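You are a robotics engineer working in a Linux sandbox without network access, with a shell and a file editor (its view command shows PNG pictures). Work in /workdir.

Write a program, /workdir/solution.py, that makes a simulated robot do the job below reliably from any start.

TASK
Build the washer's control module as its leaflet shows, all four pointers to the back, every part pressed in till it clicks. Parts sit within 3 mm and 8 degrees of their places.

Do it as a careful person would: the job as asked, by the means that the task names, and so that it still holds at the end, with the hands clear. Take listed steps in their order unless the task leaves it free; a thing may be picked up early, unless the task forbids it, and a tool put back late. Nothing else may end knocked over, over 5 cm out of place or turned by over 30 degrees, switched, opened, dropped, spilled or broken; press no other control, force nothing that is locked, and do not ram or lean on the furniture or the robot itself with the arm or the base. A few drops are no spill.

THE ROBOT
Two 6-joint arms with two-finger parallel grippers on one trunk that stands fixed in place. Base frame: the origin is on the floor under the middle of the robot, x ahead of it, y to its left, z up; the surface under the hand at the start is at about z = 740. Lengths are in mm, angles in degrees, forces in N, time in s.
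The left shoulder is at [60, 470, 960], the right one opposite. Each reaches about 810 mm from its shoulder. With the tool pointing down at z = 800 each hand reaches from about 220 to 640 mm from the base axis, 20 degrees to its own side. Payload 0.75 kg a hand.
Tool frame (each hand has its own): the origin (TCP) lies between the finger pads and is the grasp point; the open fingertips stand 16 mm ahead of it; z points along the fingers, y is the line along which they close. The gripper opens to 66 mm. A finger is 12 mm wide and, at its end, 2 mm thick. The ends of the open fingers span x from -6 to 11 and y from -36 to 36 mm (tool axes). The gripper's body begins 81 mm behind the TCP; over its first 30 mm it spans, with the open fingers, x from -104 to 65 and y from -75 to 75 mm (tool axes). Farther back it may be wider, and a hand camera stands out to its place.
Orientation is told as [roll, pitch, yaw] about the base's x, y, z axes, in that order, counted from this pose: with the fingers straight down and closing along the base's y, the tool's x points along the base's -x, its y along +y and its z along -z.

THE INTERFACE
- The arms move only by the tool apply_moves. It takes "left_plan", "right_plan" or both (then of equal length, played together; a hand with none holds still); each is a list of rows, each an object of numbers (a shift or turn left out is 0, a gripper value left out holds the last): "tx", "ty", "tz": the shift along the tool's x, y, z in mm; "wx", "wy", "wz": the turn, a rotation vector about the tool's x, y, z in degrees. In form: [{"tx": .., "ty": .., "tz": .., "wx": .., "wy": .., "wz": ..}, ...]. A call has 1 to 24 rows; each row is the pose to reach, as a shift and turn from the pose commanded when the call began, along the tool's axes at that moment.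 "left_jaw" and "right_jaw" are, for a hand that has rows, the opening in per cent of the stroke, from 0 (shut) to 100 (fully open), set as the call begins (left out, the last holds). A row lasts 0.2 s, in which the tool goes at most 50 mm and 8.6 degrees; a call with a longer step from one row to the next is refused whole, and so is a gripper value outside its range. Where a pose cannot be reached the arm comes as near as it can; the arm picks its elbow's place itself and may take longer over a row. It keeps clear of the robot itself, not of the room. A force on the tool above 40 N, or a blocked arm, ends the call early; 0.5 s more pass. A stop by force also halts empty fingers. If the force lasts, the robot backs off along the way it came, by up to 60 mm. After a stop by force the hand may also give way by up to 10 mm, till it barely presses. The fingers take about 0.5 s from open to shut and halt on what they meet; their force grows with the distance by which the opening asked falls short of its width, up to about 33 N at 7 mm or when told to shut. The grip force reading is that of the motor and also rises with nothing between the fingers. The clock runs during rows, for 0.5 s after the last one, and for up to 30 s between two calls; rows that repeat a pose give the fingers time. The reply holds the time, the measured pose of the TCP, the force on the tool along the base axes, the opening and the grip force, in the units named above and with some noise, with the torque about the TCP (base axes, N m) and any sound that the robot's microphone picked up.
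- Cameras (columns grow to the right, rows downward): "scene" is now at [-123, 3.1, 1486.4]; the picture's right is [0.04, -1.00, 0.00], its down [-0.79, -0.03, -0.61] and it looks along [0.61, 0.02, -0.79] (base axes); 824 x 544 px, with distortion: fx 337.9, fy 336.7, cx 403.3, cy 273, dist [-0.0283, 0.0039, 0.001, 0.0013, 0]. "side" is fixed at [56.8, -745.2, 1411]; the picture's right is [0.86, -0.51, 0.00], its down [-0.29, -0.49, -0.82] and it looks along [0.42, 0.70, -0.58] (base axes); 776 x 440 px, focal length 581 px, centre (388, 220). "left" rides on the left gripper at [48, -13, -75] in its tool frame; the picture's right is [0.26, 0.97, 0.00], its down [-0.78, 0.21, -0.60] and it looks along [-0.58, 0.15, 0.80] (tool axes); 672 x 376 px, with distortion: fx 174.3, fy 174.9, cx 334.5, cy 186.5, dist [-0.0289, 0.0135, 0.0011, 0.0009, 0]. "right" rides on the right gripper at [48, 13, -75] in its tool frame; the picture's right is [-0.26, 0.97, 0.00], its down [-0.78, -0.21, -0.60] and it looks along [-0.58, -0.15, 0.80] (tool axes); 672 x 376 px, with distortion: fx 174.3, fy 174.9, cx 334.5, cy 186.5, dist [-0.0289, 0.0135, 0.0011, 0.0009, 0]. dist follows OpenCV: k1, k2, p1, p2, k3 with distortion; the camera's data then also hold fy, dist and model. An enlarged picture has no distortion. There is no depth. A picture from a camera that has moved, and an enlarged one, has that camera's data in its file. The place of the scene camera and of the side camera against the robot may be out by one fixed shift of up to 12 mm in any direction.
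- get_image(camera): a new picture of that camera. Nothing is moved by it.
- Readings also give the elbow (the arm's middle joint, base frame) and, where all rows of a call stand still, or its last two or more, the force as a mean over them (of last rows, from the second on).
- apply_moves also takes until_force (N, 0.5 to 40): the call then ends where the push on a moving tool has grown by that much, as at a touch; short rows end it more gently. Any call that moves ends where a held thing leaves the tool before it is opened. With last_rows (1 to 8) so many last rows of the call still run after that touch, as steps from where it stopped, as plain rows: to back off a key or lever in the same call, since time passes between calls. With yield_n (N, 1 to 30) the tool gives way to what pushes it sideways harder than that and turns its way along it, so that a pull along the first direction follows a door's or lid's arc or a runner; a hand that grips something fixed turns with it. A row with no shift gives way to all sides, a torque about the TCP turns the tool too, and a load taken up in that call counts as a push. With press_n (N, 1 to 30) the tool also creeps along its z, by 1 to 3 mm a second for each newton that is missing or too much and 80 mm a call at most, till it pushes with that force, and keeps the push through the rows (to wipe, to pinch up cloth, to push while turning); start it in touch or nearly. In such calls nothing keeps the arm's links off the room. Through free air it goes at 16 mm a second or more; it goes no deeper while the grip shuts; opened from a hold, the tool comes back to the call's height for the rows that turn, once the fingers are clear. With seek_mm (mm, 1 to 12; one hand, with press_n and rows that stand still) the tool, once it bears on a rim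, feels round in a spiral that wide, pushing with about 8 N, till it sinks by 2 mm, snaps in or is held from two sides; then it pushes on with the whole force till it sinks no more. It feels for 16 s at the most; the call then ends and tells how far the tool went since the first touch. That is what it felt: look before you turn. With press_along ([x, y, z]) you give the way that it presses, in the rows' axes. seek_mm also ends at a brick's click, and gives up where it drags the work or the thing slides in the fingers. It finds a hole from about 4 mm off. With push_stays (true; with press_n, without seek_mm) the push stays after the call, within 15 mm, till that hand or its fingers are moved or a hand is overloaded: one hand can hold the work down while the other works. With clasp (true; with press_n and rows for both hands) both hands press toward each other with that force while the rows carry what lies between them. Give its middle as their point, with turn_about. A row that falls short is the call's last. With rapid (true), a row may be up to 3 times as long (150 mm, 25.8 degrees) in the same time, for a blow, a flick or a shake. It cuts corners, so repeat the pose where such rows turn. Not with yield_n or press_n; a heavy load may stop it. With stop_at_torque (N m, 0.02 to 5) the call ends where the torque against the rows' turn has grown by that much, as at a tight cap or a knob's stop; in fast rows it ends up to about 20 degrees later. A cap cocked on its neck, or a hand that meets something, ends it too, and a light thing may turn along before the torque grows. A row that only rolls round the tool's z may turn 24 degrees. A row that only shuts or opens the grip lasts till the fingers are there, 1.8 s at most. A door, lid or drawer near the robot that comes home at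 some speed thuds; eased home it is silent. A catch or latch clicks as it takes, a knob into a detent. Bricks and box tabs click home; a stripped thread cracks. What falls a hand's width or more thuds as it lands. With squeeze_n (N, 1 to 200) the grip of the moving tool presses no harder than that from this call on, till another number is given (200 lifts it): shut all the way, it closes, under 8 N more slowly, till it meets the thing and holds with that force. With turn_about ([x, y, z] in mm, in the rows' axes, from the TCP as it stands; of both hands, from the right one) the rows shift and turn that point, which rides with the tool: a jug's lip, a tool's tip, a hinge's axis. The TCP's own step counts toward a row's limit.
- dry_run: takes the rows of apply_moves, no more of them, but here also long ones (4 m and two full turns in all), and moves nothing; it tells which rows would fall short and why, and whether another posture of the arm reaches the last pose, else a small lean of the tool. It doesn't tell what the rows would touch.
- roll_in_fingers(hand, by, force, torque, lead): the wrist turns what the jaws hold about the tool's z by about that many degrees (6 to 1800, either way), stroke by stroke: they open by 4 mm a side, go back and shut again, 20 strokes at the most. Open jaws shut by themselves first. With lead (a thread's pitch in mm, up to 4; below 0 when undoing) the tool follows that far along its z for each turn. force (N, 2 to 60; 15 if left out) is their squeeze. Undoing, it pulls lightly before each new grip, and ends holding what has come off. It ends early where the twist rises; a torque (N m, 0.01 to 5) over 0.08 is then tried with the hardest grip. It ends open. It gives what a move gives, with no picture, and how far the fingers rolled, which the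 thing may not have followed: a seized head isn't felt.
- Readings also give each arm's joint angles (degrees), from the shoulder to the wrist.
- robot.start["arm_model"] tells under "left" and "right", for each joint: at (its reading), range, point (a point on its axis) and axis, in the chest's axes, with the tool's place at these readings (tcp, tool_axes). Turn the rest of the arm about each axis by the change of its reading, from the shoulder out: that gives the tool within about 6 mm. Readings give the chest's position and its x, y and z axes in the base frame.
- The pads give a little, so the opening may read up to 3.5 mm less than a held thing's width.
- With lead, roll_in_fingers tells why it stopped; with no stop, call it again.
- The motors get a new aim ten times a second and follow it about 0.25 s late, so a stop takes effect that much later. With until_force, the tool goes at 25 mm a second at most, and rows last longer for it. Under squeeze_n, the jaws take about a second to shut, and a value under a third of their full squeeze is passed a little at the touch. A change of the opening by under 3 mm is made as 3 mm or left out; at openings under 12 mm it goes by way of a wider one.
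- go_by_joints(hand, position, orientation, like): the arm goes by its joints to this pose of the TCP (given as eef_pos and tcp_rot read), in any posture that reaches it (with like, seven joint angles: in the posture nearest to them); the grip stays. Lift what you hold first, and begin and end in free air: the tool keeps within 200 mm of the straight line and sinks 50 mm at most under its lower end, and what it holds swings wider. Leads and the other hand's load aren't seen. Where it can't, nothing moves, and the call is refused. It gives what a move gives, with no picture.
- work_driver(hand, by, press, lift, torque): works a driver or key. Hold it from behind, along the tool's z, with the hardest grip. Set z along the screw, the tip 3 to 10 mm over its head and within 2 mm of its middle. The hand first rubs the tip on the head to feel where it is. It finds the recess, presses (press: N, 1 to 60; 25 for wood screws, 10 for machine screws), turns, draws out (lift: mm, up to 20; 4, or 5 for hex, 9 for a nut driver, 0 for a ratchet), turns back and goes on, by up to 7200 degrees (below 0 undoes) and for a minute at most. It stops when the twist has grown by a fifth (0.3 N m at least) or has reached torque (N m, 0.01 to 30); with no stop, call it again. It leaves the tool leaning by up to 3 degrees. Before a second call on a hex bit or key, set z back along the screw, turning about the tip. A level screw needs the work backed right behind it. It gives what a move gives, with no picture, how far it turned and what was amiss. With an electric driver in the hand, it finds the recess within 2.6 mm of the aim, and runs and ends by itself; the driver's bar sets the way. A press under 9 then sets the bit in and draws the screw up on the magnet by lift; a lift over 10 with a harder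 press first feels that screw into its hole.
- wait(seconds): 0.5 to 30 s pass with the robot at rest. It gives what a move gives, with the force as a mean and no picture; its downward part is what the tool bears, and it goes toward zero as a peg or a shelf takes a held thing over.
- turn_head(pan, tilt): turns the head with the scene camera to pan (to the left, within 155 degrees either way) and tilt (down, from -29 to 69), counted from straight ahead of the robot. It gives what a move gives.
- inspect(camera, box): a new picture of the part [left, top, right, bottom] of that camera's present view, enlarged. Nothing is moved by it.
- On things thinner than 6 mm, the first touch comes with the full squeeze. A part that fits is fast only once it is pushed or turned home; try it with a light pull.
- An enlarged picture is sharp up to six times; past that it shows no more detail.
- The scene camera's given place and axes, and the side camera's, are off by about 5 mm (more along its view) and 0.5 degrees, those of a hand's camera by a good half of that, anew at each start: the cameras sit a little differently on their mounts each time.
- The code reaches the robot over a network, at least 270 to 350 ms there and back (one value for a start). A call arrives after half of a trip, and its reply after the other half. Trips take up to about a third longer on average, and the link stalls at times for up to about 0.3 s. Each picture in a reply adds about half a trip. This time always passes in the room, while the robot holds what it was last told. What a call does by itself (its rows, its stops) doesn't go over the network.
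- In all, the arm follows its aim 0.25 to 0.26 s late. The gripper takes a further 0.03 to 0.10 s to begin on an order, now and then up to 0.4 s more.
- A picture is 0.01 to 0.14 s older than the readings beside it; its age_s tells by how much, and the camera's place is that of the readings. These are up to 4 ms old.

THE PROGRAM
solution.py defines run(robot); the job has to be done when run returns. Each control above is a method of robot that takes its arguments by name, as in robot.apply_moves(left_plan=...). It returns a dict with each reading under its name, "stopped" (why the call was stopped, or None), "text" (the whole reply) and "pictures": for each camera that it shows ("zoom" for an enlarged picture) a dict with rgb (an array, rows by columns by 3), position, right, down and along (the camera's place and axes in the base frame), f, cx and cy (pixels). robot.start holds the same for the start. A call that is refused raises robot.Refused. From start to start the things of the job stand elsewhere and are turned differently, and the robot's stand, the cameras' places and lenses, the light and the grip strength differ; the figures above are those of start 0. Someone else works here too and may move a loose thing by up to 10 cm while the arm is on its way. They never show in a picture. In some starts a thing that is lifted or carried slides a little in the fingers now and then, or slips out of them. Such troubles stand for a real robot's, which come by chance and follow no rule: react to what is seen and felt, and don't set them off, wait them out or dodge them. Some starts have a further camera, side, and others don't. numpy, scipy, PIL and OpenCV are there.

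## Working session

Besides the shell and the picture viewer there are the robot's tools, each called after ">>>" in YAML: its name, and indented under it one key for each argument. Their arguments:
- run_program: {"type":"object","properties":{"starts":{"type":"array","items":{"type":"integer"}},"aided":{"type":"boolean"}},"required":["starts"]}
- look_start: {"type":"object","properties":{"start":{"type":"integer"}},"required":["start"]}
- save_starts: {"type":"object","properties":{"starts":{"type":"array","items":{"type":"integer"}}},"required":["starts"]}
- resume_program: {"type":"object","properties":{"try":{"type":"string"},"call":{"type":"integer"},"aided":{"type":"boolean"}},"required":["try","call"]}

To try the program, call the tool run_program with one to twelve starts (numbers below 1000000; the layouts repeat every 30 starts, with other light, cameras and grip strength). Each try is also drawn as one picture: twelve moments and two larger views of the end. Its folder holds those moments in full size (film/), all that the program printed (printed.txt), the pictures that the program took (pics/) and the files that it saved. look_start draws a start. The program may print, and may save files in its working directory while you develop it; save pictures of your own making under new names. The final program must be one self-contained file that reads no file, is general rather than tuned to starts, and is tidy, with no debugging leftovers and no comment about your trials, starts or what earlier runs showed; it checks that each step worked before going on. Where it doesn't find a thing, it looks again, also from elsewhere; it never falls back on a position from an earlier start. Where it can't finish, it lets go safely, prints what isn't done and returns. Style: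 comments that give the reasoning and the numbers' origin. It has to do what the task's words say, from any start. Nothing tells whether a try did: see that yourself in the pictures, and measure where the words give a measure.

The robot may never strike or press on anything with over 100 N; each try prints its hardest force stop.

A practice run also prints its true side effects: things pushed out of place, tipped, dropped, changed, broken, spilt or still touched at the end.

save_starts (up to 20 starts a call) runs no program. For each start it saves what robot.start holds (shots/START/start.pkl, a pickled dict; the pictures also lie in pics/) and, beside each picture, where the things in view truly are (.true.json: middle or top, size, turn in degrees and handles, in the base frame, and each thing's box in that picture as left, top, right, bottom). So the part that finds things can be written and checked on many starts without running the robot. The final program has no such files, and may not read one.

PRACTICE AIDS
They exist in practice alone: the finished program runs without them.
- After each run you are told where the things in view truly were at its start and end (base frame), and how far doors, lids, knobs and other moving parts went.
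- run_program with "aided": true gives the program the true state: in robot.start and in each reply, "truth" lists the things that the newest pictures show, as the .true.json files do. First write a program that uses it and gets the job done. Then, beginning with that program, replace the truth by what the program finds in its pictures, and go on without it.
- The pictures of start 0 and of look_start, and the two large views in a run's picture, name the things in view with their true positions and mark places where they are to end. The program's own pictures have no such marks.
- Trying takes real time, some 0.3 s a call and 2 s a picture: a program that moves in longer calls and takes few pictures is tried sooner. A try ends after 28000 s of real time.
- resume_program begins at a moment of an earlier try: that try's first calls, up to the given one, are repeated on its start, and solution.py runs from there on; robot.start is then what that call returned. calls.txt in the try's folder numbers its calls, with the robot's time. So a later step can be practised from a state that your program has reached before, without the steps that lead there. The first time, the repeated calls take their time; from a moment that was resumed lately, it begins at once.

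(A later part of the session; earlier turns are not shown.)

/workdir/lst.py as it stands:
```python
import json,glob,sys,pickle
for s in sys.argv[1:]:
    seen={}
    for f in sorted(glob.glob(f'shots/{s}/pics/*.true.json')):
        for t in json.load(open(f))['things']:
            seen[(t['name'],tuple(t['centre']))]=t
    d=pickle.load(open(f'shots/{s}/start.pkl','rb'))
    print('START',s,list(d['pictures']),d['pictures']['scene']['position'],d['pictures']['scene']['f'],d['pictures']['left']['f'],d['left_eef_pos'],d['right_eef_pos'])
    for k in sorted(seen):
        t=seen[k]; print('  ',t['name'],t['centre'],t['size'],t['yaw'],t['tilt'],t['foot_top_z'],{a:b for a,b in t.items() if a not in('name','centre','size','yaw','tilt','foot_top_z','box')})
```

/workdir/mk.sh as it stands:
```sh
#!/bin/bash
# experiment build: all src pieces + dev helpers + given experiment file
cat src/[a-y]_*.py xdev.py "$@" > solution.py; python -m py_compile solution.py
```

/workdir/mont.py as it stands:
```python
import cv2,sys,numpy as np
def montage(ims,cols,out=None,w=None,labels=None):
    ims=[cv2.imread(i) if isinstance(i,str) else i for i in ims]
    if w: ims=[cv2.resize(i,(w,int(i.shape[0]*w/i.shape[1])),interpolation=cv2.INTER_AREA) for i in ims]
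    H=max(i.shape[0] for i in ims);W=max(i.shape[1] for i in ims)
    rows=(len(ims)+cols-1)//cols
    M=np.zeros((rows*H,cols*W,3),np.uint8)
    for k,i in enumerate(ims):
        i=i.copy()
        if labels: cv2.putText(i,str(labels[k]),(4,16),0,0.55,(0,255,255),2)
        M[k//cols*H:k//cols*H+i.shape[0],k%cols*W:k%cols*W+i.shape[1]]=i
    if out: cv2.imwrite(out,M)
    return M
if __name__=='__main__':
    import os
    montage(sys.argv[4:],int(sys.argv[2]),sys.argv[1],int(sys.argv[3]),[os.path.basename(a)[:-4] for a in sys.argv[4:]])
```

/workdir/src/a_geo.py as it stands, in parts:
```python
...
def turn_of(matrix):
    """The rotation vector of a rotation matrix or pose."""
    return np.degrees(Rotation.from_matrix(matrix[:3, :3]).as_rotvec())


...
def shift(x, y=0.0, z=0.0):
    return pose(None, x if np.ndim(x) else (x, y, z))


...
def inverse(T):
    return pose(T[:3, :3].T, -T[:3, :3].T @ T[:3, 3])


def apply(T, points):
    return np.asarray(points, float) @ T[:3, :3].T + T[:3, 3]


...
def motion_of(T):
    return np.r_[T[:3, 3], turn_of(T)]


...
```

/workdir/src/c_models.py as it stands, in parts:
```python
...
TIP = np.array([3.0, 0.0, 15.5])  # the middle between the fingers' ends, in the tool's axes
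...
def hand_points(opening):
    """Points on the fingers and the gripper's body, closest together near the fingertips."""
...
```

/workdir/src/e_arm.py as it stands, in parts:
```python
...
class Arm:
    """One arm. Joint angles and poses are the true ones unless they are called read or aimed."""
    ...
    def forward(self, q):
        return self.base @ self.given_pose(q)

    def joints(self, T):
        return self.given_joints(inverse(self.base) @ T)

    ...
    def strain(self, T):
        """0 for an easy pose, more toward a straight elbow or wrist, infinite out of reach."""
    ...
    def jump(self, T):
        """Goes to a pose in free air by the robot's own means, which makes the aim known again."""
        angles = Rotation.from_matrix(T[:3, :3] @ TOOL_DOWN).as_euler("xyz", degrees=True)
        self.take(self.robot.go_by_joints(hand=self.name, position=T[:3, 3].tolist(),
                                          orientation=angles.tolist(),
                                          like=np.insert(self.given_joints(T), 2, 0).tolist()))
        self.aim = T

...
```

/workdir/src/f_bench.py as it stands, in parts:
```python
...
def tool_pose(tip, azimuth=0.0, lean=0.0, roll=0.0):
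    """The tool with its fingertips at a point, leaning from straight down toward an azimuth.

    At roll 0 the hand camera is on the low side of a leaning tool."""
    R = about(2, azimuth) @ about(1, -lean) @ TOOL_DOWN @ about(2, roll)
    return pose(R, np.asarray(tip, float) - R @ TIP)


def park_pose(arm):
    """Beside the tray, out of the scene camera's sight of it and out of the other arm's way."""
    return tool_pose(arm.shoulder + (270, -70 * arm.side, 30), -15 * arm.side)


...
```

```bash
cd /workdir && cat src/f_bench.py xdev.py x_setup.py core.py exp.py
```

```text
# ---------------------------------------------------------------------------------------------
# Finding the tray, and calibrating the arms on it.
# ---------------------------------------------------------------------------------------------

TABLE_HEIGHT = 740.0  # roughly, as the task gives it; the calibration measures the tray's own


def tool_pose(tip, azimuth=0.0, lean=0.0, roll=0.0):
    """The tool with its fingertips at a point, leaning from straight down toward an azimuth.

    At roll 0 the hand camera is on the low side of a leaning tool."""
    R = about(2, azimuth) @ about(1, -lean) @ TOOL_DOWN @ about(2, roll)
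    return pose(R, np.asarray(tip, float) - R @ TIP)


def park_pose(arm):
    """Beside the tray, out of the scene camera's sight of it and out of the other arm's way."""
    return tool_pose(arm.shoulder + (270, -70 * arm.side, 30), -15 * arm.side)


def plain_pixels(picture, points):
    """Where points lie in a camera's plain picture, with its distortion."""
    axes = np.array([picture["right"], picture["down"], picture["along"]])
    seen = (np.asarray(points, float) - picture["position"]) @ axes.T
    flat = seen[..., :2] / np.maximum(seen[..., 2:], 1.0)
    k1, k2 = picture["dist"][:2] if picture.get("dist") is not None else (0, 0)
    square = (flat ** 2).sum(-1, keepdims=True).clip(0, 4)
    return flat * (1 + k1 * square + k2 * square ** 2) * picture["f"] \
        + (picture["cx"], picture["cy"])


def mosaic(robot, picture, points):
    """One sharp view of the scene camera around some points, joined from enlarged pictures."""
    size = np.array(picture["rgb"].shape[1::-1])
    zoom = min(6.0, 2100 / picture["f"])  # about 0.45 mm to a pixel
    uv = plain_pixels(picture, points)
    low, high = uv.min(0).clip(0, size), uv.max(0).clip(0, size)
    tile = np.ceil(size / zoom)
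    counts = np.ceil((high - low - 5) / (tile - 5)).clip(1).astype(int)
    starts = [np.linspace(low[k], high[k] - tile[k], counts[k]) if counts[k] > 1
              else np.array([(low[k] + high[k] - tile[k]) / 2]) for k in (0, 1)]
    tiles = []
    for corner in itertools.product(*starts):
        corner = np.clip(np.round(corner), 0, size - tile)
        box = np.r_[corner, corner + tile].astype(int).tolist()
        tiles.append(robot.inspect(camera="scene", box=box)["pictures"]["zoom"])
    f = tiles[0]["f"]
    origins = np.array([-np.array([t["cx"], t["cy"]]) * f / t["f"] for t in tiles])
    centre = -origins.min(0).round()
    whole = tuple((origins.max(0) + centre + size).astype(int).tolist())
    rgb = np.zeros(whole[::-1] + (3,), np.uint8)
    for t, origin in zip(tiles, origins):
        M = np.c_[np.eye(2) * f / t["f"], origin + centre]
        cv2.warpAffine(np.ascontiguousarray(t["rgb"]), M, whole, rgb, cv2.INTER_LINEAR,
                       cv2.BORDER_TRANSPARENT)
    return View(dict(tiles[0], rgb=rgb, cx=centre[0], cy=centre[1]))


def find_mat(view):
    """The tray's rough pose: the large blue rectangle at the table's height, or None."""
    scale, origin = 4.0, np.array([100.0, -900.0])
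    grid = np.stack(np.meshgrid(np.arange(250), np.arange(450), indexing="ij"), -1)
    level = TABLE_HEIGHT + MAT_HEIGHT
    uv = view.project(np.dstack([grid * scale + origin, np.full(grid.shape[:2], level)]))
    red, green, blue = np.moveaxis(view.colours(uv), -1, 0)
    mask = (blue > 1.3 * red + 3) & (green > 1.1 * red) & (blue > 1.08 * green) & view.inside(uv)
    mask = cv2.morphologyEx(mask.astype(np.uint8), cv2.MORPH_OPEN, np.ones((3, 3), np.uint8))
    count, labels, stats, _ = cv2.connectedComponentsWithStats(mask)
    if count < 2:
        return None
    cells = np.argwhere(labels == 1 + stats[1:, cv2.CC_STAT_AREA].argmax())
    middle, sides, angle = cv2.minAreaRect((cells * scale + origin).astype(np.float32))
    expected = (MAT_BACK - MAT_FRONT, 2 * MAT_SIDE)
    if np.abs(np.sort(sides) - expected).max() > 60:
        return None
    yaw = (angle + (90 if sides[0] > sides[1] else 0) + 90) % 180 - 90
    return shift(*middle, level) @ spin(yaw) @ shift(-(MAT_BACK + MAT_FRONT) / 2)


def refit(views, shape, T, spread, covers=(), enough=0.88, hop=3.5):
    """Fits a shape, then hops aside: a fit may have settled on the next edge of several alike."""
    best = fit(views, shape, T, spread, covers, (10, 8, 6, 4, 3, 2, 1.5))
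    for _ in range(3):
        if best[1] > enough:
            break
        hops = [fit(views, shape, best[0] @ shift(way * hop), spread, covers, (6, 4, 3, 2, 1.5), T)
                for way in (EX, -EX, EY, -EY, EZ, -EZ)]
        better = max(hops, key=lambda result: result[1])
        if better[1] < best[1] + 0.01:
            break
        best = better
    return best


def search(view, shape, T, reach, spread, covers=(), turns=(-4, -2, 0, 2, 4), depths=(0,)):
    """Fits a shape whose pose may be out by reach pixels, and by some turns and depths."""
    sight = unit(T[:3, 3] - view.T[:3, 3])
    guesses = [shift(sight * depth) @ T @ spin(turn) for turn in turns for depth in depths]
    fits = [fit([view], shape, guess, spread, covers, (10, 8, 6, 4, 3, 2))
            for guess in [T] + [found for _, found in slide(view, shape, guesses, reach, covers, 4)[:3]]]
    return refit([view], shape, max(fits, key=lambda result: result[1])[0], spread, covers)


# Views for the calibration: a point of the tray (its y counts toward the arm's own side), and the
# tool's azimuth (counted inward), lean and roll. They span the postures that the job uses.
CALIBRATION_VIEWS = (((-20, 170), 20, 20, 0), ((-40, 170), 30, 0, 90), ((-70, 230), -60, 35, 0),
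                     ((-70, 240), 110, 40, 0), ((-50, 90), 45, 40, 0), ((-10, 100), 0, 42, 180),
                     ((-30, 50), 80, 30, 180), ((-50, 220), 40, 5, -90))


def calibration_pose(arm, tray, height, target, azimuth, lean, roll):
    """A reachable pose whose camera looks past the fingers at the target, or as near as may be."""
    point = apply(tray, (target[0], -arm.side * target[1], 0))
    R = tool_pose((0, 0, 0), arm.side * azimuth, lean, arm.side * roll)[:3, :3]
    for pull in np.arange(0, 300, 15.0):
        aim = point + pull * unit((arm.shoulder + (330, 150 * arm.side, 0) - point) * (1, 1, 0))
        for gap in np.arange(150, 400, 10.0):
            T = pose(R, aim - R @ (arm.camera[:3, 3] + gap * unit((-0.2, 0, 1))))
            if apply(T, hand_points(66))[:, 2].min() > height:
                break
        if arm.strain(T) < 3:
            return T, aim
    return None


def solve_calibration(arm, sightings):
    """Finds the joints' offsets, the camera's mount and the stand that explain the sightings.

    A sighting is the read joint angles and the camera's pose as the picture gave it. Returns by
    how much each is missed, in mm and degrees."""
    # The task tells of 2 to 6 degrees at the hand, of some 3 mm and 0.3 degrees at its camera, and
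    # of up to 12 mm for the scene camera, by which the tray was placed.
    doubt = np.array([3, 3, 3, 3, 3, 3, 3, 3, 3, 0.4, 0.4, 0.4, 12, 12, 12, 0.3, 0.3])

    def misses(x):
        arm.offsets, arm.mount = x[:6], nudge(x[6:12])
        arm.base = shift(arm.shoulder) @ nudge(np.r_[x[12:], 0]) @ shift(-arm.shoulder)
        return np.array([motion_of(inverse(arm.forward(read + x[:6]) @ arm.mount @ arm.camera)
                                   @ eye) for read, eye in sightings])

    return misses(least_squares(
        lambda x: np.r_[(misses(x) / (0.4, 0.4, 0.4, 0.1, 0.1, 0.1)).ravel(), x / doubt],
        np.zeros(17), x_scale=doubt, loss="soft_l1", f_scale=2.0).x)


import pickle, time
np.set_printoptions(precision=2,suppress=True,linewidth=200)
def save(view,name,**extra):
    cv2.imwrite(name+'.png',view.rgb[...,::-1])
    pickle.dump(dict({k:v for k,v in vars(view).items() if k not in('rgb','image','covers')},**extra),open(name+'.vw','wb'))
def setup(robot):
    arms=[Arm(robot,n) for n in('left','right')]
    for a in arms: a.jump(park_pose(a))
    robot.turn_head(pan=0,tilt=50)
    pic=robot.get_image(camera='scene')['pictures']['scene']
    tray=find_mat(View(pic)); print('mat',motion_of(tray))
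    view=mosaic(robot,pic,apply(tray,rectangle(-55,0,0,420,860)))
    stage=Shape().add(TRAY,np.eye(4)).add(HOUSING,STAND_PLACES['housing'])
    for n in BOARDS: stage.add(BOARDS[n],STAND_PLACES[n])
    tray,share,_=search(view,stage,tray,60,[8,8,8,.7,.7,2],turns=(-1,0,1),depths=(-12,0,12)); print('tray',motion_of(tray),share)
    level=shift(*tray[:2,3],TABLE_HEIGHT+MAT_HEIGHT)@spin(heading(tray[:3,0])); view.T=level@inverse(tray)@view.T; tray=level
    save(view,'scene',tray=tray)
    for a in arms:
        sight=[]
        for k,spec in enumerate(CALIBRATION_VIEWS):
            height=tray[2,3]+(90 if len(sight)<3 else 60)
            found=calibration_pose(a,tray,height,*spec)
            if found is None: print('no pose',spec); continue
            a.travel(found[0],height+10)
            v=a.look(found[1],200)
            T,share,cov=search(v,stage,tray,120 if len(sight)<3 else 40,[10,10,10,3,3,3],v.covers,turns=(-3,0,3),depths=(-12,0,12) if len(sight)<3 else (0,))
            save(v,f'cal_{a.name}{k}',opening=a.opening,seen=inverse(v.T)@T,share=share,camera=a.camera,side=a.name)
            if share>0.6:
                sight.append((v.read,tray@inverse(T)@v.T)); miss=solve_calibration(a,sight)
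            print('%.2f'%share,end=' ')
        print(a.name,'rms',np.sqrt((miss**2).mean(0)),a.offsets,motion_of(a.mount),apply(a.base,a.shoulder)-a.shoulder)
        a.travel(park_pose(a),tray[2,3]+85)
    return arms,tray,view
import glob,os,pickle
_here=os.path.dirname(os.path.abspath(__file__))
for _f in sorted(glob.glob(_here+'/src/[a-y]_*.py')):
    exec(compile(open(_f).read(),_f,'exec'))
np.set_printoptions(precision=2,suppress=True,linewidth=160)
from mont import montage
def load(f):
    p=pickle.load(open(f+'.pkl','rb')); p['rgb']=cv2.imread(f+'.png')[...,::-1].copy(); v=View(p); v.meta=p; v.name=os.path.basename(f); return v
def loadv(f):
    f=f[:-3] if f.endswith('.vw') else f
    v=View.__new__(View); vars(v).update(pickle.load(open(f+'.vw','rb'))); v.rgb=cv2.imread(f+'.png')[...,::-1].copy()
    v.image=cv2.GaussianBlur(v.rgb.astype(np.float32),(0,0),0.8); v.name=os.path.basename(f)
    v.covers=[(fingers_shape(v.opening),v.tool,1.5)] if hasattr(v,'opening') else []
    return v
def run(robot):
    arms,tray,view=setup(robot)
    a=arms[0]; rng=np.random.default_rng(0); L=[]
    for i in range(3):
        a.travel(tool_pose((400,200,850-20*i),30*i,10*i,40*i),850); p=a.T[:3,3]
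        for k in range(3):
            a.take(robot.wait(seconds=.5)); print(a.T[:3,3]-p,end=' ')
        r=robot.inspect(camera='left',box=[200,50,400,162]); print(motion_of(inverse(a.given_pose(a.read))@View(r['pictures']['zoom']).T)-motion_of(a.camera))
    calls=[0]; orig=a.take
    def take(r): calls[0]+=1; orig(r)
    a.take=take
    for i in range(14):
        T=tool_pose(np.array([430,150,830])+rng.normal(size=3)*[30,30,5],rng.uniform(-20,60),rng.choice([0,20,42]),rng.choice([0,180]) if i%2 else 90)
        if a.strain(T)>2: continue
        a.travel(T,850); e0=apply(a.T,TIP)-apply(T,TIP); calls[0]=0; ok=a.settle(T); n=calls[0]; e1=apply(a.T,TIP)-apply(T,TIP)
        T2=shift(0,0,-5)@T; a.glide(T2); e2=apply(a.T,TIP)-apply(T2,TIP); a.grip(30); e3=apply(a.T,TIP)-apply(T2,TIP)
        print(e0,ok,n,e1,'down',e2,'grip',e3,'%.2f'%distance(T2,a.T)[1])
    C=np.array([.3,.2,.2,.5,.25,.5])
    spot=apply(tray,(-170,110,0))
    for az,lean,roll in((0,0,0),(0,42,180),(-90,35,180)):
        T=tool_pose(spot+(0,0,6),az,lean,roll); print('strain',a.strain(T),a.joints(T)); a.travel(T,850,jaw=0); a.settle(T)
        for k in range(5):
            a.glide(shift(0,0,-1.5*(k+1))@T); print('  z',apply(a.T,TIP)-spot,a.force)
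        q0=a.q; J=a.jacobian(q0); p0=apply(a.T,TIP)
        for F in(5,10,15,20,25,30,15,0):
            tau=J[:3].T@np.array([0,0,-F])*180/np.pi/1000
            aim=q0-a.offsets+C*tau+np.where(tau>0,a.lag[1],a.lag[0])
            try: a.play([a.given_pose(aim)]*4)
            except Trouble as e: print(e); break
            print(F,'tau',tau,'e',aim-a.read,'dp',apply(a.T,TIP)-p0,a.force,a.reply['left_moment']); L.append((F,aim,a.read,J,a.force))
        v=a.look(p0,60); save(v,f'press{az}{lean}',opening=0)
        a.glide(shift(0,0,50)@T)
    pickle.dump(L,open('log.pkl','wb'))
```

```bash
cd /workdir && ls runs/010_start0 && cat runs/010_start0/printed.txt | cut -c1-220 | tail -70; tail -30 runs/010_start0/calls.txt | cut -c1-300
```

```text
cal_left0.png
cal_left0.vw
cal_left1.png
cal_left1.vw
cal_left2.png
cal_left2.vw
cal_left3.png
cal_left3.vw
cal_left4.png
cal_left4.vw
cal_left5.png
cal_left5.vw
cal_left6.png
cal_left6.vw
cal_left7.png
cal_left7.vw
cal_right0.png
cal_right0.vw
cal_right1.png
cal_right1.vw
cal_right2.png
cal_right2.vw
cal_right3.png
cal_right3.vw
cal_right4.png
cal_right4.vw
cal_right5.png
cal_right5.vw
cal_right6.png
cal_right6.vw
cal_right7.png
cal_right7.vw
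calls.txt
film
film.png
log.pkl
pics
press-9035.png
press-9035.vw
press00.png
press00.vw
press042.png
press042.vw
printed.txt
scene.png
scene.vw
solution.py
mat [515. -40. 751.   0.   0.   0.]
tray [519.52 -40.3  740.97  -0.33   0.22   0.03] 0.937038169909384
0.90 0.96 0.90 0.92 0.89 0.89 0.92 0.91 left rms [1.11 1.29 0.38 0.49 0.11 0.47] [ 0.93 -0.88  0.66 -3.13  0.63 -0.53] [ 0.62  3.73 -3.04 -0.07  0.15  0.01] [  2.91 -16.27  -8.61]
0.90 0.95 0.89 0.88 0.91 0.92 0.92 0.94 right rms [0.31 0.41 0.3  0.1  0.07 0.08] [ 1.03  0.22 -0.03 -2.71  2.41  2.12] [-2.76 -0.27  4.13  0.11  0.17  0.04] [  7.02 -11.    -0.54]
[ 0.31 -0.9   0.11] [ 0.59 -1.22  0.2 ] [ 0.5  -1.61  0.4 ] [-0.55 -0.05 -0.07 -0.04  0.03 -0.02]
[-0.28  0.21 -0.49] [-0.38  0.1  -0.79] [-0.78  0.31 -1.2 ] [ 0.    0.44 -0.02 -0.11  0.03 -0.03]
[-0.29  0.31 -0.41] [-0.38  0.4  -0.49] [-0.57  0.51 -0.9 ] [ 0.17  0.36  0.31 -0.05 -0.07  0.04]
[-0.23  0.39  0.33] True 0 [-0.23  0.39  0.33] down [-0.4  -0.51 -0.69] grip [-0.75 -0.08 -0.9 ] 0.45
[ 0.22  0.38 -0.6 ] True 0 [ 0.22  0.38 -0.6 ] down [0.04 0.06 0.39] grip [-0.37  0.41  0.15] 0.30
[-0.95 -0.38  0.21] True 5 [ 0.2  -0.46  0.01] down [ 0.14 -1.    1.43] grip [-0.48 -0.59  0.74] 0.21
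[-0.44 -0.53  0.33] True 1 [ 0.37 -0.11 -0.48] down [-0.55  0.85 -1.12] grip [-0.88  1.18 -1.12] 0.48
[ 0.12 -0.45  0.03] True 0 [ 0.12 -0.45  0.03] down [-0.03  0.08 -0.74] grip [-0.44  0.22 -0.92] 0.11
[-0.78 -0.77 -0.43] True 2 [-0.04  0.14  0.25] down [ 0.94 -0.35 -0.41] grip [ 0.3  -0.2  -0.61] 0.37
[-0.37 -1.04  0.33] True 1 [-0.   -0.54 -0.13] down [-1.16  0.05 -1.22] grip [-1.54  0.51 -1.53] 0.47
[-0.1  -0.38  0.47] True 0 [-0.1  -0.38  0.47] down [-0.17  0.22 -0.74] grip [ 0.12 -0.18 -0.54] 0.12
[-1.19 -1.35  1.2 ] True 1 [-0.52 -0.08 -0.25] down [0.24 0.03 0.34] grip [0.13 0.19 0.33] 0.14
[-0.66 -1.83 -0.2 ] True 6 [-0.26 -0.19  0.71] down [ 0.15 -0.46  0.63] grip [-0.5   0.03  0.08] 0.59
[-0.84 -1.   -0.21] True 2 [-0.02  0.43 -0.24] down [-0.61 -0.04 -0.35] grip [-1.44  0.02 -0.86] 0.37
[ 0.81 -1.08  0.69] True 5 [-0.23  0.06 -0.21] down [-0.31 -1.25  0.98] grip [-1.15 -0.64  0.2 ] 0.27
[ 0.01  0.4  -0.86] True 1 [-0.12  0.15  0.32] down [-0.58 -0.73 -0.82] grip [-0.67 -0.32 -0.91] 0.60
[ 0.02 -2.06 -0.77] False 6 [ 0.81 -0.7   0.61] down [-0.68 -0.87 -0.95] grip [-0.35 -0.67 -1.33] 0.17
strain 0.0 [52.98 39.27 85.97  0.21 54.72 52.86]
  z [-0.73  0.2   4.09] [-2.7  2.5  2. ]
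  z [-0.21 -0.5   2.79] [0.4 0.1 2.7]
  z [-0.1  -0.09  1.21] [-1.6  1.5  2.2]
  z [-0.11 -0.31 -0.28] [-1.6  1.8  2.2]
  z [ 0.61  0.28 -2.14] [ 1.  -0.8  7. ]
5 tau [0.01 2.41 1.21 0.   0.   0.  ] e [ 0.17  0.29  0.35  0.21  0.23 -0.26] dp [0. 0. 0.] [ 2.8 -0.9  9.5] [-0.04, 0.01, 0.06]
10 tau [0.01 4.81 2.42 0.01 0.   0.  ] e [ 0.17  0.77  0.61  0.21  0.21 -0.06] dp [-0.    0.01  0.  ] [ 3.4 -3.  13.1] [0.1, 0.05, -0.01]
15 tau [0.02 7.22 3.63 0.01 0.   0.  ] e [ 0.21  1.27  0.77  0.14  0.35 -0.08] dp [ 0.08 -0.02 -0.11] [ 5.1 -4.5 20.2] [0.14, 0.16, -0.06]
20 tau [0.03 9.62 4.84 0.01 0.   0.  ] e [ 0.21  1.78  0.96  0.14  0.38 -0.18] dp [-0.02  0.07 -0.11] [ 4.1 -3.3 22.4] [-0.08, 0.07, -0.06]
25 tau [ 0.04 12.03  6.05  0.02  0.    0.  ] e [ 0.21  2.27  1.18  0.14  0.4  -0.28] dp [-0.02  0.16 -0.11] [ 5.2 -4.3 24.5] [-0.1, 0.0, 0.0]
30 tau [ 0.04 14.43  7.26  0.02  0.    0.  ] e [ 0.22  2.74  1.42  0.14  0.41 -0.28] dp [-0.03  0.16 -0.21] [ 4.5 -3.2 27.8] [-0.09, -0.02, 0.01]
15 tau [0.02 7.22 3.63 0.01 0.   0.  ] e [ 0.2   1.32  0.68  0.14  0.4  -0.19] dp [-0.12  0.17 -0.12] [ 2.9 -2.9 15.8] [-0.19, -0.03, 0.03]
0 tau [0. 0. 0. 0. 0. 0.] e [-0.15 -2.29 -0.81 -0.15 -0.16 -0.28] dp [ 0.21 -0.14  0.49] [-1.2  0.1 -3.2] [-0.03, -0.02, 0.03]
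strain 0.0 [ 69.97  37.   105.93 -67.08  42.88 -56.05]
  z [-1.74  1.25 59.19] [-0.4  0.9  2. ]
  z [-1.25  0.81 58.83] [-0.6  1.2  2.5]
  z [-1.02 -0.61 59.6 ] [ 0.3 -0.9  2.7]
  z [-0.36  0.21 59.58] [ 0.6 -0.3  2.4]
  z [-1.22 -0.27 62.29] [-0.3 -1.7  1.7]
5 tau [ 0.01  2.27  1.29  0.44 -0.27  0.  ] e [ 0.09  5.94  0.38 -7.48 -5.44 10.9 ] dp [-8.06 12.78 32.39] [ 0.9 -2.1 -4. ] [-0.12, 0.0, -0.09]
10 tau [ 0.01  4.54  2.58  0.87 -0.53  0.  ] e [ 0.07  6.46  0.6  -7.72 -5.66 11.2 ] dp [-9.16 13.69 32.  ] [ 1.  -4.5 -2.7] [-0.1, 0.0, -0.07]
15 tau [ 0.02  6.82  3.87  1.31 -0.8   0.  ] e [ 0.06  6.91  0.44 -7.57 -5.66 11.09] dp [-10.34  15.84  29.92] [ 1.8 -4.3 -0.9] [0.13, 0.0, 0.06]
20 tau [ 0.03  9.09  5.15  1.75 -1.07  0.  ] e [ 0.07  7.38  0.42 -7.38 -5.73 10.81] dp [-10.92  17.6   28.68] [ 1.1 -3.5 -0.3] [0.05, 0.02, 0.07]
25 tau [ 0.03 11.36  6.44  2.19 -1.34  0.  ] e [ 0.07  7.84  0.42 -7.42 -5.69 10.92] dp [-12.13  18.95  26.97] [ 1.  -2.6  0.7] [0.02, -0.06, -0.03]
30 tau [ 0.04 13.63  7.73  2.62 -1.6   0.  ] e [ 0.07  8.3   0.27 -7.43 -5.75 10.94] dp [-13.51  21.55  24.77] [ 1.1 -1.2  0.8] [0.01, -0.02, -0.01]
15 tau [ 0.02  6.82  3.87  1.31 -0.8   0.  ] e [ 0.06  7.   -0.34 -7.61 -5.52 11.13] dp [-12.1  19.9  26.8] [-0.4  2.3 -1.7] [-0.05, 0.1, -0.05]
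0 tau [0. 0. 0. 0. 0. 0.] e [-0.18  5.    1.53 -8.37 -6.01 11.86] dp [-0.83 -2.47 62.24] [-0.7  1.2 -3.3] [-0.11, 0.03, -0.09]
strain 0.03275600921535025 [ 42.01  31.93 112.05  68.33  27.47  71.93]
  z [ 2.77  3.79 64.04] [ 1.9 -0.5  2.8]
  z [ 4.71  2.92 62.24] [1.6 0.3 2. ]
  z [-3.07  7.81 55.92] [ 1.4 -1.2  1.7]
  z [ 1.01  5.35 55.5 ] [-3.2  2.1  1.8]
  z [ 4.85  3.17 56.07] [ 1.1 -0.5  2.3]
5 tau [ 0.01  2.32  1.43 -0.28  0.    0.  ] e [  0.19   5.67   1.26  12.75  -7.61 -14.3 ] dp [-13.97  16.53  24.96] [-0.2  0.4 -3.5] [-0.05, -0.11, 0.06]
10 tau [ 0.01  4.64  2.85 -0.56  0.01  0.  ] e [  0.19   6.18   1.6   12.68  -7.73 -14.31] dp [-14.07  16.45  25.44] [ 0.8 -1.2 -3.1] [-0.03, -0.1, 0.09]
15 tau [ 0.02  6.96  4.28 -0.85  0.01  0.  ] e [  0.19   6.66   1.7   12.4   -7.65 -14.05] dp [-14.81  16.86  24.85] [ 1.7 -2.6 -1.1] [-0.02, -0.07, 0.06]
20 tau [ 0.03  9.28  5.7  -1.13  0.02  0.  ] e [  0.18   7.13   1.42  12.33  -7.51 -13.91] dp [-17.14  19.38  21.93] [ 1.9 -2.1  0.1] [0.04, -0.01, -0.03]
25 tau [ 0.03 11.6   7.13 -1.41  0.02  0.  ] e [  0.18   7.64   1.13  12.23  -7.6  -13.76] dp [-20.22  22.05  19.4 ] [ 3.  -2.2  0.5] [0.05, 0.07, -0.07]
30 tau [ 0.04 13.92  8.56 -1.69  0.03  0.  ] e [  0.18   8.13   1.03  12.52  -7.58 -13.92] dp [-21.89  24.62  17.16] [ 1.8 -2.4  1.1] [0.0, 0.13, -0.03]
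15 tau [ 0.02  6.96  4.28 -0.85  0.01  0.  ] e [  0.2    6.71   0.69  12.44  -7.58 -14.09] dp [-19.39  21.4   20.11] [-1.4  1.6 -2.1] [0.01, 0.06, -0.06]
0 tau [0. 0. 0. 0. 0. 0.] e [  0.07   4.97   2.3   13.54  -8.14 -14.97] dp [ 6.07  4.08 60.44] [ 0.6 -0.2 -2.6] [0.0, 0.13, -0.05]
177 385.4 s apply_moves
178 387.1 s apply_moves
179 388.7 s apply_moves
180 390.4 s apply_moves
181 392.2 s apply_moves
182 392.6 s inspect
183 394.5 s apply_moves
184 400.2 s apply_moves
185 405.6 s apply_moves
186 406.8 s apply_moves
187 408.1 s apply_moves
188 409.4 s apply_moves
189 410.7 s apply_moves
190 412.0 s apply_moves
191 413.2 s apply_moves
192 415.2 s apply_moves
193 417.0 s apply_moves
194 419.1 s apply_moves
195 420.9 s apply_moves
196 422.8 s apply_moves
197 424.7 s apply_moves
198 426.4 s apply_moves
199 428.0 s apply_moves
200 429.7 s apply_moves
201 431.4 s apply_moves
202 433.1 s apply_moves
203 434.8 s apply_moves
204 436.7 s apply_moves
205 437.1 s inspect
206 438.9 s apply_moves
```

View /workdir/start0/pics/000_side.png

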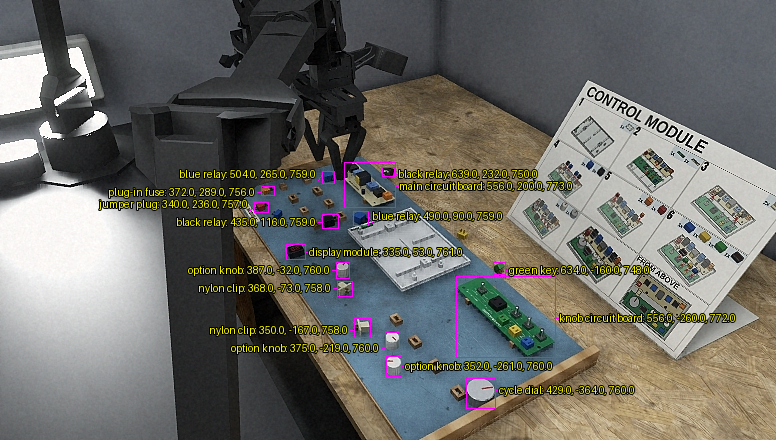

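View /workdir/runs/010_start0/film.png

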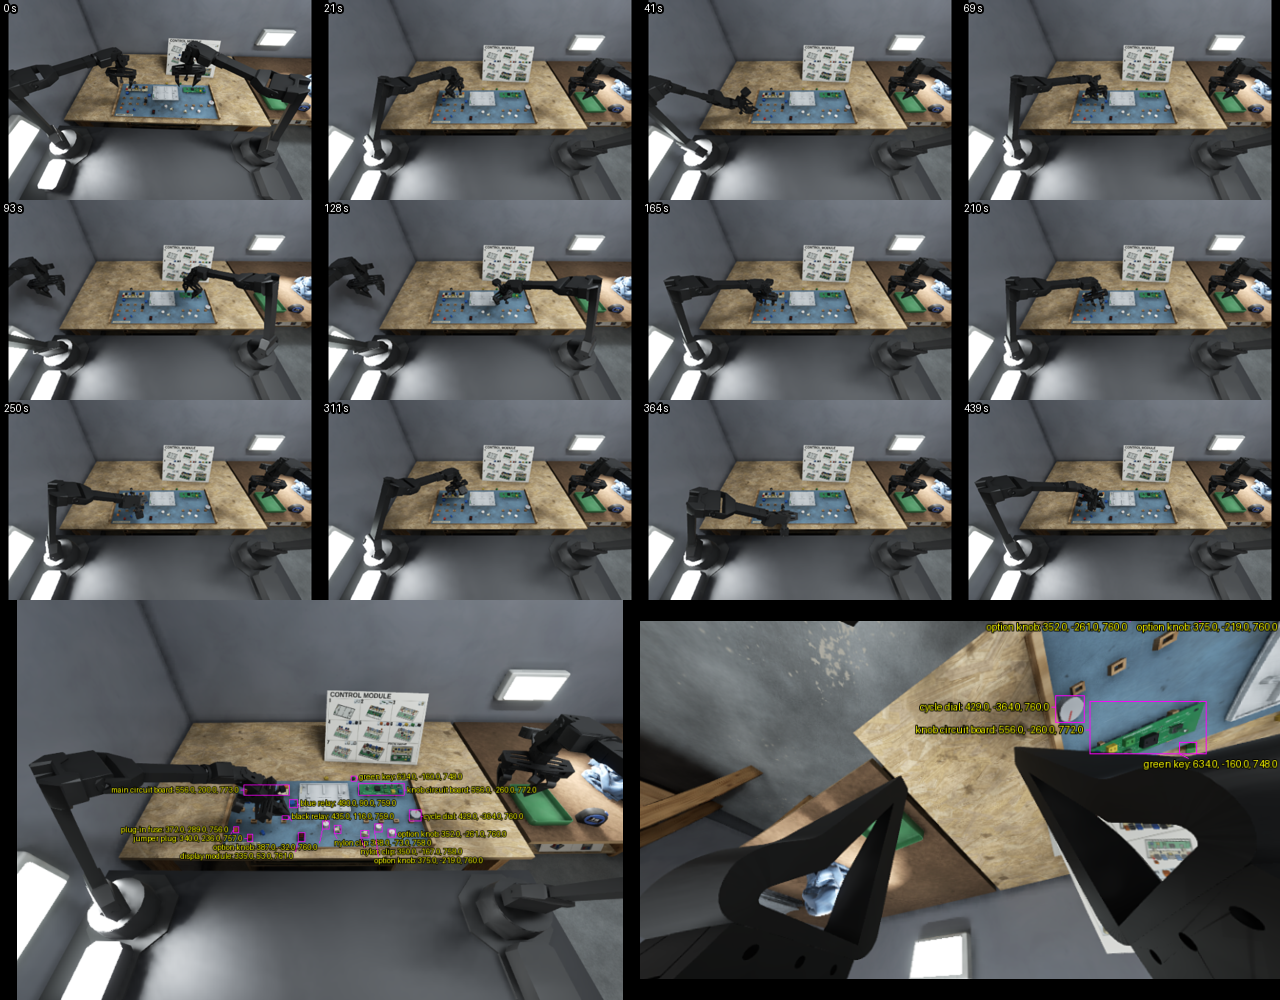

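```bash
cd /workdir && ls runs/010_start0/film runs/010_start0/pics | head -70; python lst.py 0 1 2 | cut -c1-200
```

```text
runs/010_start0/film:
00_0s.png
01_21s.png
02_41s.png
03_69s.png
04_93s.png
05_128s.png
06_165s.png
07_210s.png
08_250s.png
09_311s.png
10_364s.png
11_439s.png

runs/010_start0/pics:
000_left.json
000_left.png
000_right.json
000_right.png
000_scene.json
000_scene.png
000_side.json
000_side.png
005_scene.json
005_scene.png
006_zoom.json
006_zoom.png
007_zoom.json
007_zoom.png
008_zoom.json
008_zoom.png
009_zoom.json
009_zoom.png
010_zoom.json
010_zoom.png
011_zoom.json
011_zoom.png
014_zoom.json
014_zoom.png
017_zoom.json
017_zoom.png
019_zoom.json
019_zoom.png
024_zoom.json
024_zoom.png
027_zoom.json
027_zoom.png
031_zoom.json
031_zoom.png
036_zoom.json
036_zoom.png
042_zoom.json
042_zoom.png
046_zoom.json
046_zoom.png
049_zoom.json
049_zoom.png
051_zoom.json
051_zoom.png
055_zoom.json
055_zoom.png
058_zoom.json
058_zoom.png
062_zoom.json
062_zoom.png
066_zoom.json
066_zoom.png
071_zoom.json
071_zoom.png
078_zoom.json
START 0 ['scene', 'right', 'left', 'side'] [-123.     3.1 1486.4] 337.9 174.3 [358.9, 215.2, 998.2] [334.2, -115.8, 1040.9]
   black relay [435.0, 116.0, 759.0] [20.0, 16.0, 28.0] -97.0 90 [751.0, 767.0] {}
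   black relay [639.0, 232.0, 750.0] [20.0, 16.0, 28.0] -58.0 61 [736.0, 764.0] {}
   blue relay [490.0, 90.0, 759.0] [20.0, 16.0, 28.0] -159.0 90 [751.0, 767.0] {}
   blue relay [504.0, 265.0, 759.0] [20.0, 16.0, 28.0] 170.0 90 [751.0, 767.0] {}
   cycle dial [429.0, -364.0, 760.0] [38.0, 38.0, 19.0] -112.0 0 [751.0, 770.0] {}
   display module [335.0, 53.0, 761.0] [28.0, 20.0, 21.0] -4.0 0 [751.0, 772.0] {}
   green key [634.0, -160.0, 748.0] [18.0, 13.0, 18.0] -82.0 53 [736.0, 761.0] {}
   jumper plug [340.0, 236.0, 757.0] [15.0, 12.0, 22.0] -84.0 90 [751.0, 763.0] {}
   knob circuit board [556.0, -260.0, 772.0] [176.0, 54.0, 22.0] -90.0 0 [761.0, 783.0] {}
   main circuit board [556.0, 200.0, 773.0] [176.0, 54.0, 24.0] -90.0 0 [761.0, 785.0] {}
   nylon clip [350.0, -167.0, 758.0] [14.0, 26.0, 24.0] -19.0 94 [750.0, 766.0] {}
   nylon clip [368.0, -73.0, 758.0] [14.0, 26.0, 24.0] 99.0 94 [750.0, 766.0] {}
   option knob [352.0, -261.0, 760.0] [21.0, 21.0, 19.0] 57.0 0 [751.0, 770.0] {}
   option knob [375.0, -219.0, 760.0] [21.0, 21.0, 19.0] -175.0 0 [751.0, 770.0] {}
   option knob [387.0, -32.0, 760.0] [21.0, 21.0, 19.0] -58.0 0 [751.0, 770.0] {}
   plug-in fuse [372.0, 289.0, 756.0] [15.0, 10.0, 24.0] -90.0 90 [751.0, 761.0] {}
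START 1 ['scene', 'right', 'left', 'side'] [-114.2   23.1 1503.9] 437.3 174.3 [359.4, 213.9, 1042.4] [345.5, -77.0, 981.7]
   black relay [437.0, 120.0, 759.0] [20.0, 16.0, 28.0] -160.0 90 [751.0, 767.0] {}
   black relay [516.0, 299.0, 759.0] [20.0, 16.0, 28.0] -159.0 90 [751.0, 767.0] {}
   blue relay [529.0, 460.0, 748.0] [20.0, 16.0, 28.0] 168.0 90 [740.0, 756.0] {}
   blue relay [586.0, 331.0, 759.0] [20.0, 16.0, 28.0] -124.0 90 [751.0, 767.0] {}
   cycle dial [441.0, -254.0, 760.0] [38.0, 38.0, 19.0] -134.0 0 [751.0, 770.0] {}
   display module [458.0, 176.0, 761.0] [28.0, 20.0, 21.0] 171.0 0 [751.0, 772.0] {}
   green key [458.0, -193.0, 757.0] [18.0, 13.0, 18.0] -115.0 90 [751.0, 764.0] {}
   jumper plug [499.0, 32.0, 757.0] [15.0, 12.0, 22.0] -114.0 90 [751.0, 763.0] {}
   knob circuit board [656.0, -160.0, 772.0] [176.0, 54.0, 22.0] -90.0 0 [761.0, 783.0] {}
   main circuit board [656.0, 300.0, 773.0] [176.0, 54.0, 24.0] -90.0 0 [761.0, 785.0] {}
   nylon clip [415.0, 32.0, 758.0] [14.0, 26.0, 24.0] 15.0 94 [750.0, 766.0] {}
   nylon clip [579.0, -147.0, 758.0] [14.0, 26.0, 24.0] 138.0 94 [750.0, 766.0] {}
   option knob [498.0, 99.0, 760.0] [21.0, 21.0, 19.0] 88.0 0 [751.0, 770.0] {}
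   option knob [502.0, 173.0, 760.0] [21.0, 21.0, 19.0] -143.0 0 [751.0, 770.0] {}
   option knob [531.0, -71.0, 760.0] [21.0, 21.0, 19.0] -179.0 0 [751.0, 770.0] {}
   plug-in fuse [492.0, 368.0, 756.0] [15.0, 10.0, 24.0] 13.0 90 [751.0, 761.0] {}
START 2 ['scene', 'right', 'left', 'side'] [-122.4   33.6 1495.9] 355.3 174.3 [374.9, 185.9, 1020.3] [339.0, -102.2, 1039.1]
   black relay [365.0, 266.0, 759.0] [20.0, 16.0, 28.0] -163.0 90 [751.0, 767.0] {}
   black relay [373.0, 217.0, 759.0] [20.0, 16.0, 28.0] 123.0 90 [751.0, 767.0] {}
   blue relay [325.0, 352.0, 759.0] [20.0, 16.0, 28.0] 13.0 90 [751.0, 767.0] {}
   blue relay [339.0, 27.0, 759.0] [20.0, 16.0, 28.0] -41.0 90 [751.0, 767.0] {}
   cycle dial [482.0, -240.0, 760.0] [38.0, 38.0, 19.0] 37.0 0 [751.0, 770.0] {}
   display module [436.0, 391.0, 761.0] [28.0, 20.0, 21.0] -108.0 90 [751.0, 771.0] {}
   green key [419.0, 153.0, 757.0] [18.0, 13.0, 18.0] 36.0 90 [751.0, 764.0] {}
   jumper plug [410.0, 26.0, 757.0] [15.0, 12.0, 22.0] 57.0 90 [751.0, 763.0] {}
   knob circuit board [556.0, -160.0, 772.0] [176.0, 54.0, 22.0] -90.0 0 [761.0, 783.0] {}
   main circuit board [556.0, 300.0, 773.0] [176.0, 54.0, 24.0] -90.0 0 [761.0, 785.0] {}
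   nylon clip [321.0, -22.0, 758.0] [14.0, 26.0, 24.0] 52.0 94 [750.0, 766.0] {}
   nylon clip [358.0, -49.0, 758.0] [14.0, 26.0, 24.0] 144.0 94 [750.0, 766.0] {}
   option knob [324.0, -187.0, 760.0] [21.0, 21.0, 19.0] -10.0 0 [751.0, 770.0] {}
   option knob [476.0, -145.0, 760.0] [21.0, 21.0, 19.0] -14.0 0 [751.0, 770.0] {}
   option knob [500.0, -86.0, 760.0] [21.0, 21.0, 19.0] 51.0 0 [751.0, 770.0] {}
   plug-in fuse [486.0, 191.0, 756.0] [15.0, 10.0, 24.0] -159.0 90 [751.0, 761.0] {}
```

```bash
cd /workdir && cat > exp.py <<'EOF'
def dry(robot,a,poses):
    back=inverse(a.aim)
    rows=[dict(zip(("tx","ty","tz","wx","wy","wz"),motion_of(back@P).tolist())) for P in poses]
    try: r=robot.dry_run(**{a.name+'_plan':rows})
    except robot.Refused as e: return 'REFUSED '+str(e)
    return r
def run(robot):
    arms=[Arm(robot,n) for n in('left','right')]
    for a in arms: a.jump(park_pose(a))
    a=arms[0]
    a.jump(tool_pose((450,150,900),0,0,90))
    for T in (tool_pose((350,70,757),0,42,180),tool_pose((350,70,757),-90,35,180),tool_pose((450,70,757),0,42,180),tool_pose((450,70,757),-90,35,180),tool_pose((350,300,757),0,42,180),tool_pose((350,70,757),0,42,0),tool_pose((350,70,757),-45,42,180),tool_pose((350,70,757),-45,42,0),tool_pose((350,70,757),0,20,180)):
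        r=dry(robot,a,[shift(0,0,100)@T,shift(0,0,50)@T,T])
        print(apply(T,TIP),a.joints(T)); print(r if isinstance(r,str) else (r.keys(),r['text']))
EOF
./mk.sh exp.py
```

```text
(no output)
```

>>> run_program:
  starts: [0]

```text
start 0: the program ran to its end; ended at 10 s after 12 calls; force stops 0; side effects: none; picture: runs/011_start0/film.png
truly, at the start (base frame, mm): nylon clip middle [368.0, -73.0, 758.0], turned 99.0 degrees; nylon clip middle [350.0, -167.0, 758.0], turned -19.0 degrees; main circuit board middle [556.0, 200.0, 773.0], turned -90.0 degrees; knob circuit board middle [556.0, -260.0, 772.0], turned -90.0 degrees; black relay middle [639.0, 232.0, 750.0], turned -58.0 degrees; blue relay middle [504.0, 265.0, 759.0], turned 170.0 degrees; blue relay middle [490.0, 90.0, 759.0], turned -159.0 degrees; black relay middle [435.0, 116.0, 759.0], turned -97.0 degrees; jumper plug middle [340.0, 236.0, 757.0], turned -84.0 degrees; plug-in fuse middle [372.0, 289.0, 756.0], turned -90.0 degrees; cycle dial middle [429.0, -364.0, 760.0], turned -112.0 degrees; option knob middle [375.0, -219.0, 760.0], turned -175.0 degrees; option knob middle [387.0, -32.0, 760.0], turned -58.0 degrees; option knob middle [352.0, -261.0, 760.0], turned 57.0 degrees; display module middle [335.0, 53.0, 761.0], turned -4.0 degrees; green key middle [634.0, -160.0, 748.0], turned -82.0 degrees
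truly, at the end (base frame, mm): nylon clip middle [368.0, -73.0, 758.0], turned 99.0 degrees; nylon clip middle [350.0, -167.0, 758.0], turned -19.0 degrees; main circuit board middle [556.0, 200.0, 773.0], turned -90.0 degrees; knob circuit board middle [556.0, -260.0, 772.0], turned -90.0 degrees; black relay middle [639.0, 232.0, 750.0], turned -58.0 degrees; blue relay middle [504.0, 265.0, 759.0], turned 170.0 degrees; blue relay middle [490.0, 90.0, 759.0], turned -159.0 degrees; black relay middle [435.0, 116.0, 759.0], turned -97.0 degrees; jumper plug middle [340.0, 236.0, 757.0], turned -84.0 degrees; plug-in fuse middle [372.0, 289.0, 756.0], turned -90.0 degrees; cycle dial middle [429.0, -364.0, 760.0], turned -112.0 degrees; option knob middle [375.0, -219.0, 760.0], turned -175.0 degrees; option knob middle [387.0, -32.0, 760.0], turned -58.0 degrees; option knob middle [352.0, -261.0, 760.0], turned 57.0 degrees; display module middle [335.0, 53.0, 761.0], turned -4.0 degrees; green key middle [634.0, -160.0, 748.0], turned -82.0 degrees
[350.  70. 757.] [ 70.26  40.21 101.51 -65.81  43.66 -57.61]
(dict_keys(['stopped', 'text', 'left hand would fall short', 'pictures']), "left hand would fall short: row 2, 3 (row 2: the arm would meet the robot's body; short by 10.0 mm and 0.0 degrees; no clear posture reaches the last pose from here; it does with the tool turned by [8.0, -11.0, 7.0] degrees about the base axes)")
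[350.  70. 757.] [ 43.37  34.75 108.62  67.5   26.83  73.96]
(dict_keys(['stopped', 'text', 'left hand would fall short', 'pictures']), 'left hand would fall short: row 1, 2, 3 (row 1: joint 6 at its end (1 is at the shoulder); short by 40.0 mm and 57.0 degrees; another posture of the arm reaches the last pose)')
[450.  70. 757.] [ 58.66  45.64  89.34 -63.92  39.52 -71.72]
(dict_keys(['stopped', 'text', 'every row is in reach', 'pictures']), 'every row is in reach')
[450.  70. 757.] [35.08 44.59 87.23 50.23 37.64 87.04]
(dict_keys(['stopped', 'text', 'left hand would fall short', 'pictures']), 'left hand would fall short: row 1, 2, 3 (row 1: joint 6 at its end (1 is at the shoulder); short by 27.0 mm and 62.0 degrees; another posture of the arm reaches the last pose)')
[350. 300. 757.] [  49.82   23.54  147.23 -120.98   36.6   -11.86]
(dict_keys(['stopped', 'text', 'left hand would fall short', 'pictures']), "left hand would fall short: row 2, 3 (row 2: the arm would meet the robot's body; short by 10.0 mm and 0.0 degrees; no clear posture reaches the last pose from here; it does with the tool turned by [8.0, -11.0, 7.0] degrees about the base axes)")
[350.  70. 757.] [ 69.69  39.8  101.22 -65.43  43.63 121.24]
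(dict_keys(['stopped', 'text', 'every row is in reach', 'pictures']), 'every row is in reach')
[350.  70. 757.] [  57.83   32.49  119.94 -147.62   16.11  -21.74]
(dict_keys(['stopped', 'text', 'every row is in reach', 'pictures']), 'every row is in reach')
[350.  70. 757.] [  57.67   32.19  119.05 -145.65   15.08  156.06]
(dict_keys(['stopped', 'text', 'every row is in reach', 'pictures']), 'every row is in reach')
[350.  70. 757.] [ 61.91  37.9   94.33 -27.19  41.33 -98.5 ]
(dict_keys(['stopped', 'text', 'every row is in reach', 'pictures']), 'every row is in reach')
```

```bash
cd /workdir && cat > exp.py <<'EOF'
import re
def dry(robot,a,poses):
    back=inverse(a.aim)
    rows=[dict(zip(("tx","ty","tz","wx","wy","wz"),motion_of(back@P).tolist())) for P in poses]
    try: r=robot.dry_run(**{a.name+'_plan':rows})
    except robot.Refused as e: return 'REFUSED '+str(e)
    return r['text']
def run(robot):
    arms=[Arm(robot,n) for n in('left','right')]
    for a in arms: a.jump(park_pose(a))
    seed=int(abs(robot.start['left_eef_pos'][0]*10)); rng=np.random.default_rng(seed); L=[]
    for a in arms:
        a.jump(tool_pose((420,-a.side*250,930),0,0,0))
        n=0
        while n<130:
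            tip=np.array([rng.uniform(230,420),-a.side*rng.uniform(-200,600),745])
            T=tool_pose(tip,rng.uniform(-100,100),rng.choice([0,rng.uniform(0,50),45]),rng.choice([0,180,rng.uniform(-180,180)]))
            ups=[shift(0,0,z)@T for z in np.arange(130,-1,-10)]
            if max(a.strain(ups[0]),a.strain(T))>6: continue
            if apply(T,hand_points(66))[:,0].min()>260: continue
            q0,q1=a.q,a.joints(ups[0])
            way=[a.forward(q0+(q1-q0)*k/10) for k in range(1,10)]
            if max(np.linalg.norm(turn_of(inverse(a.aim)@P)) for P in way+ups)>170: continue
            t=dry(robot,a,way+ups); L.append((a.name,T,t)); n+=1
        a.jump(park_pose(a))
    pickle.dump(L,open('log.pkl','wb'))
    print(robot.start['arm_model']['left'])
EOF
./mk.sh exp.py
```

```text
(no output)
```

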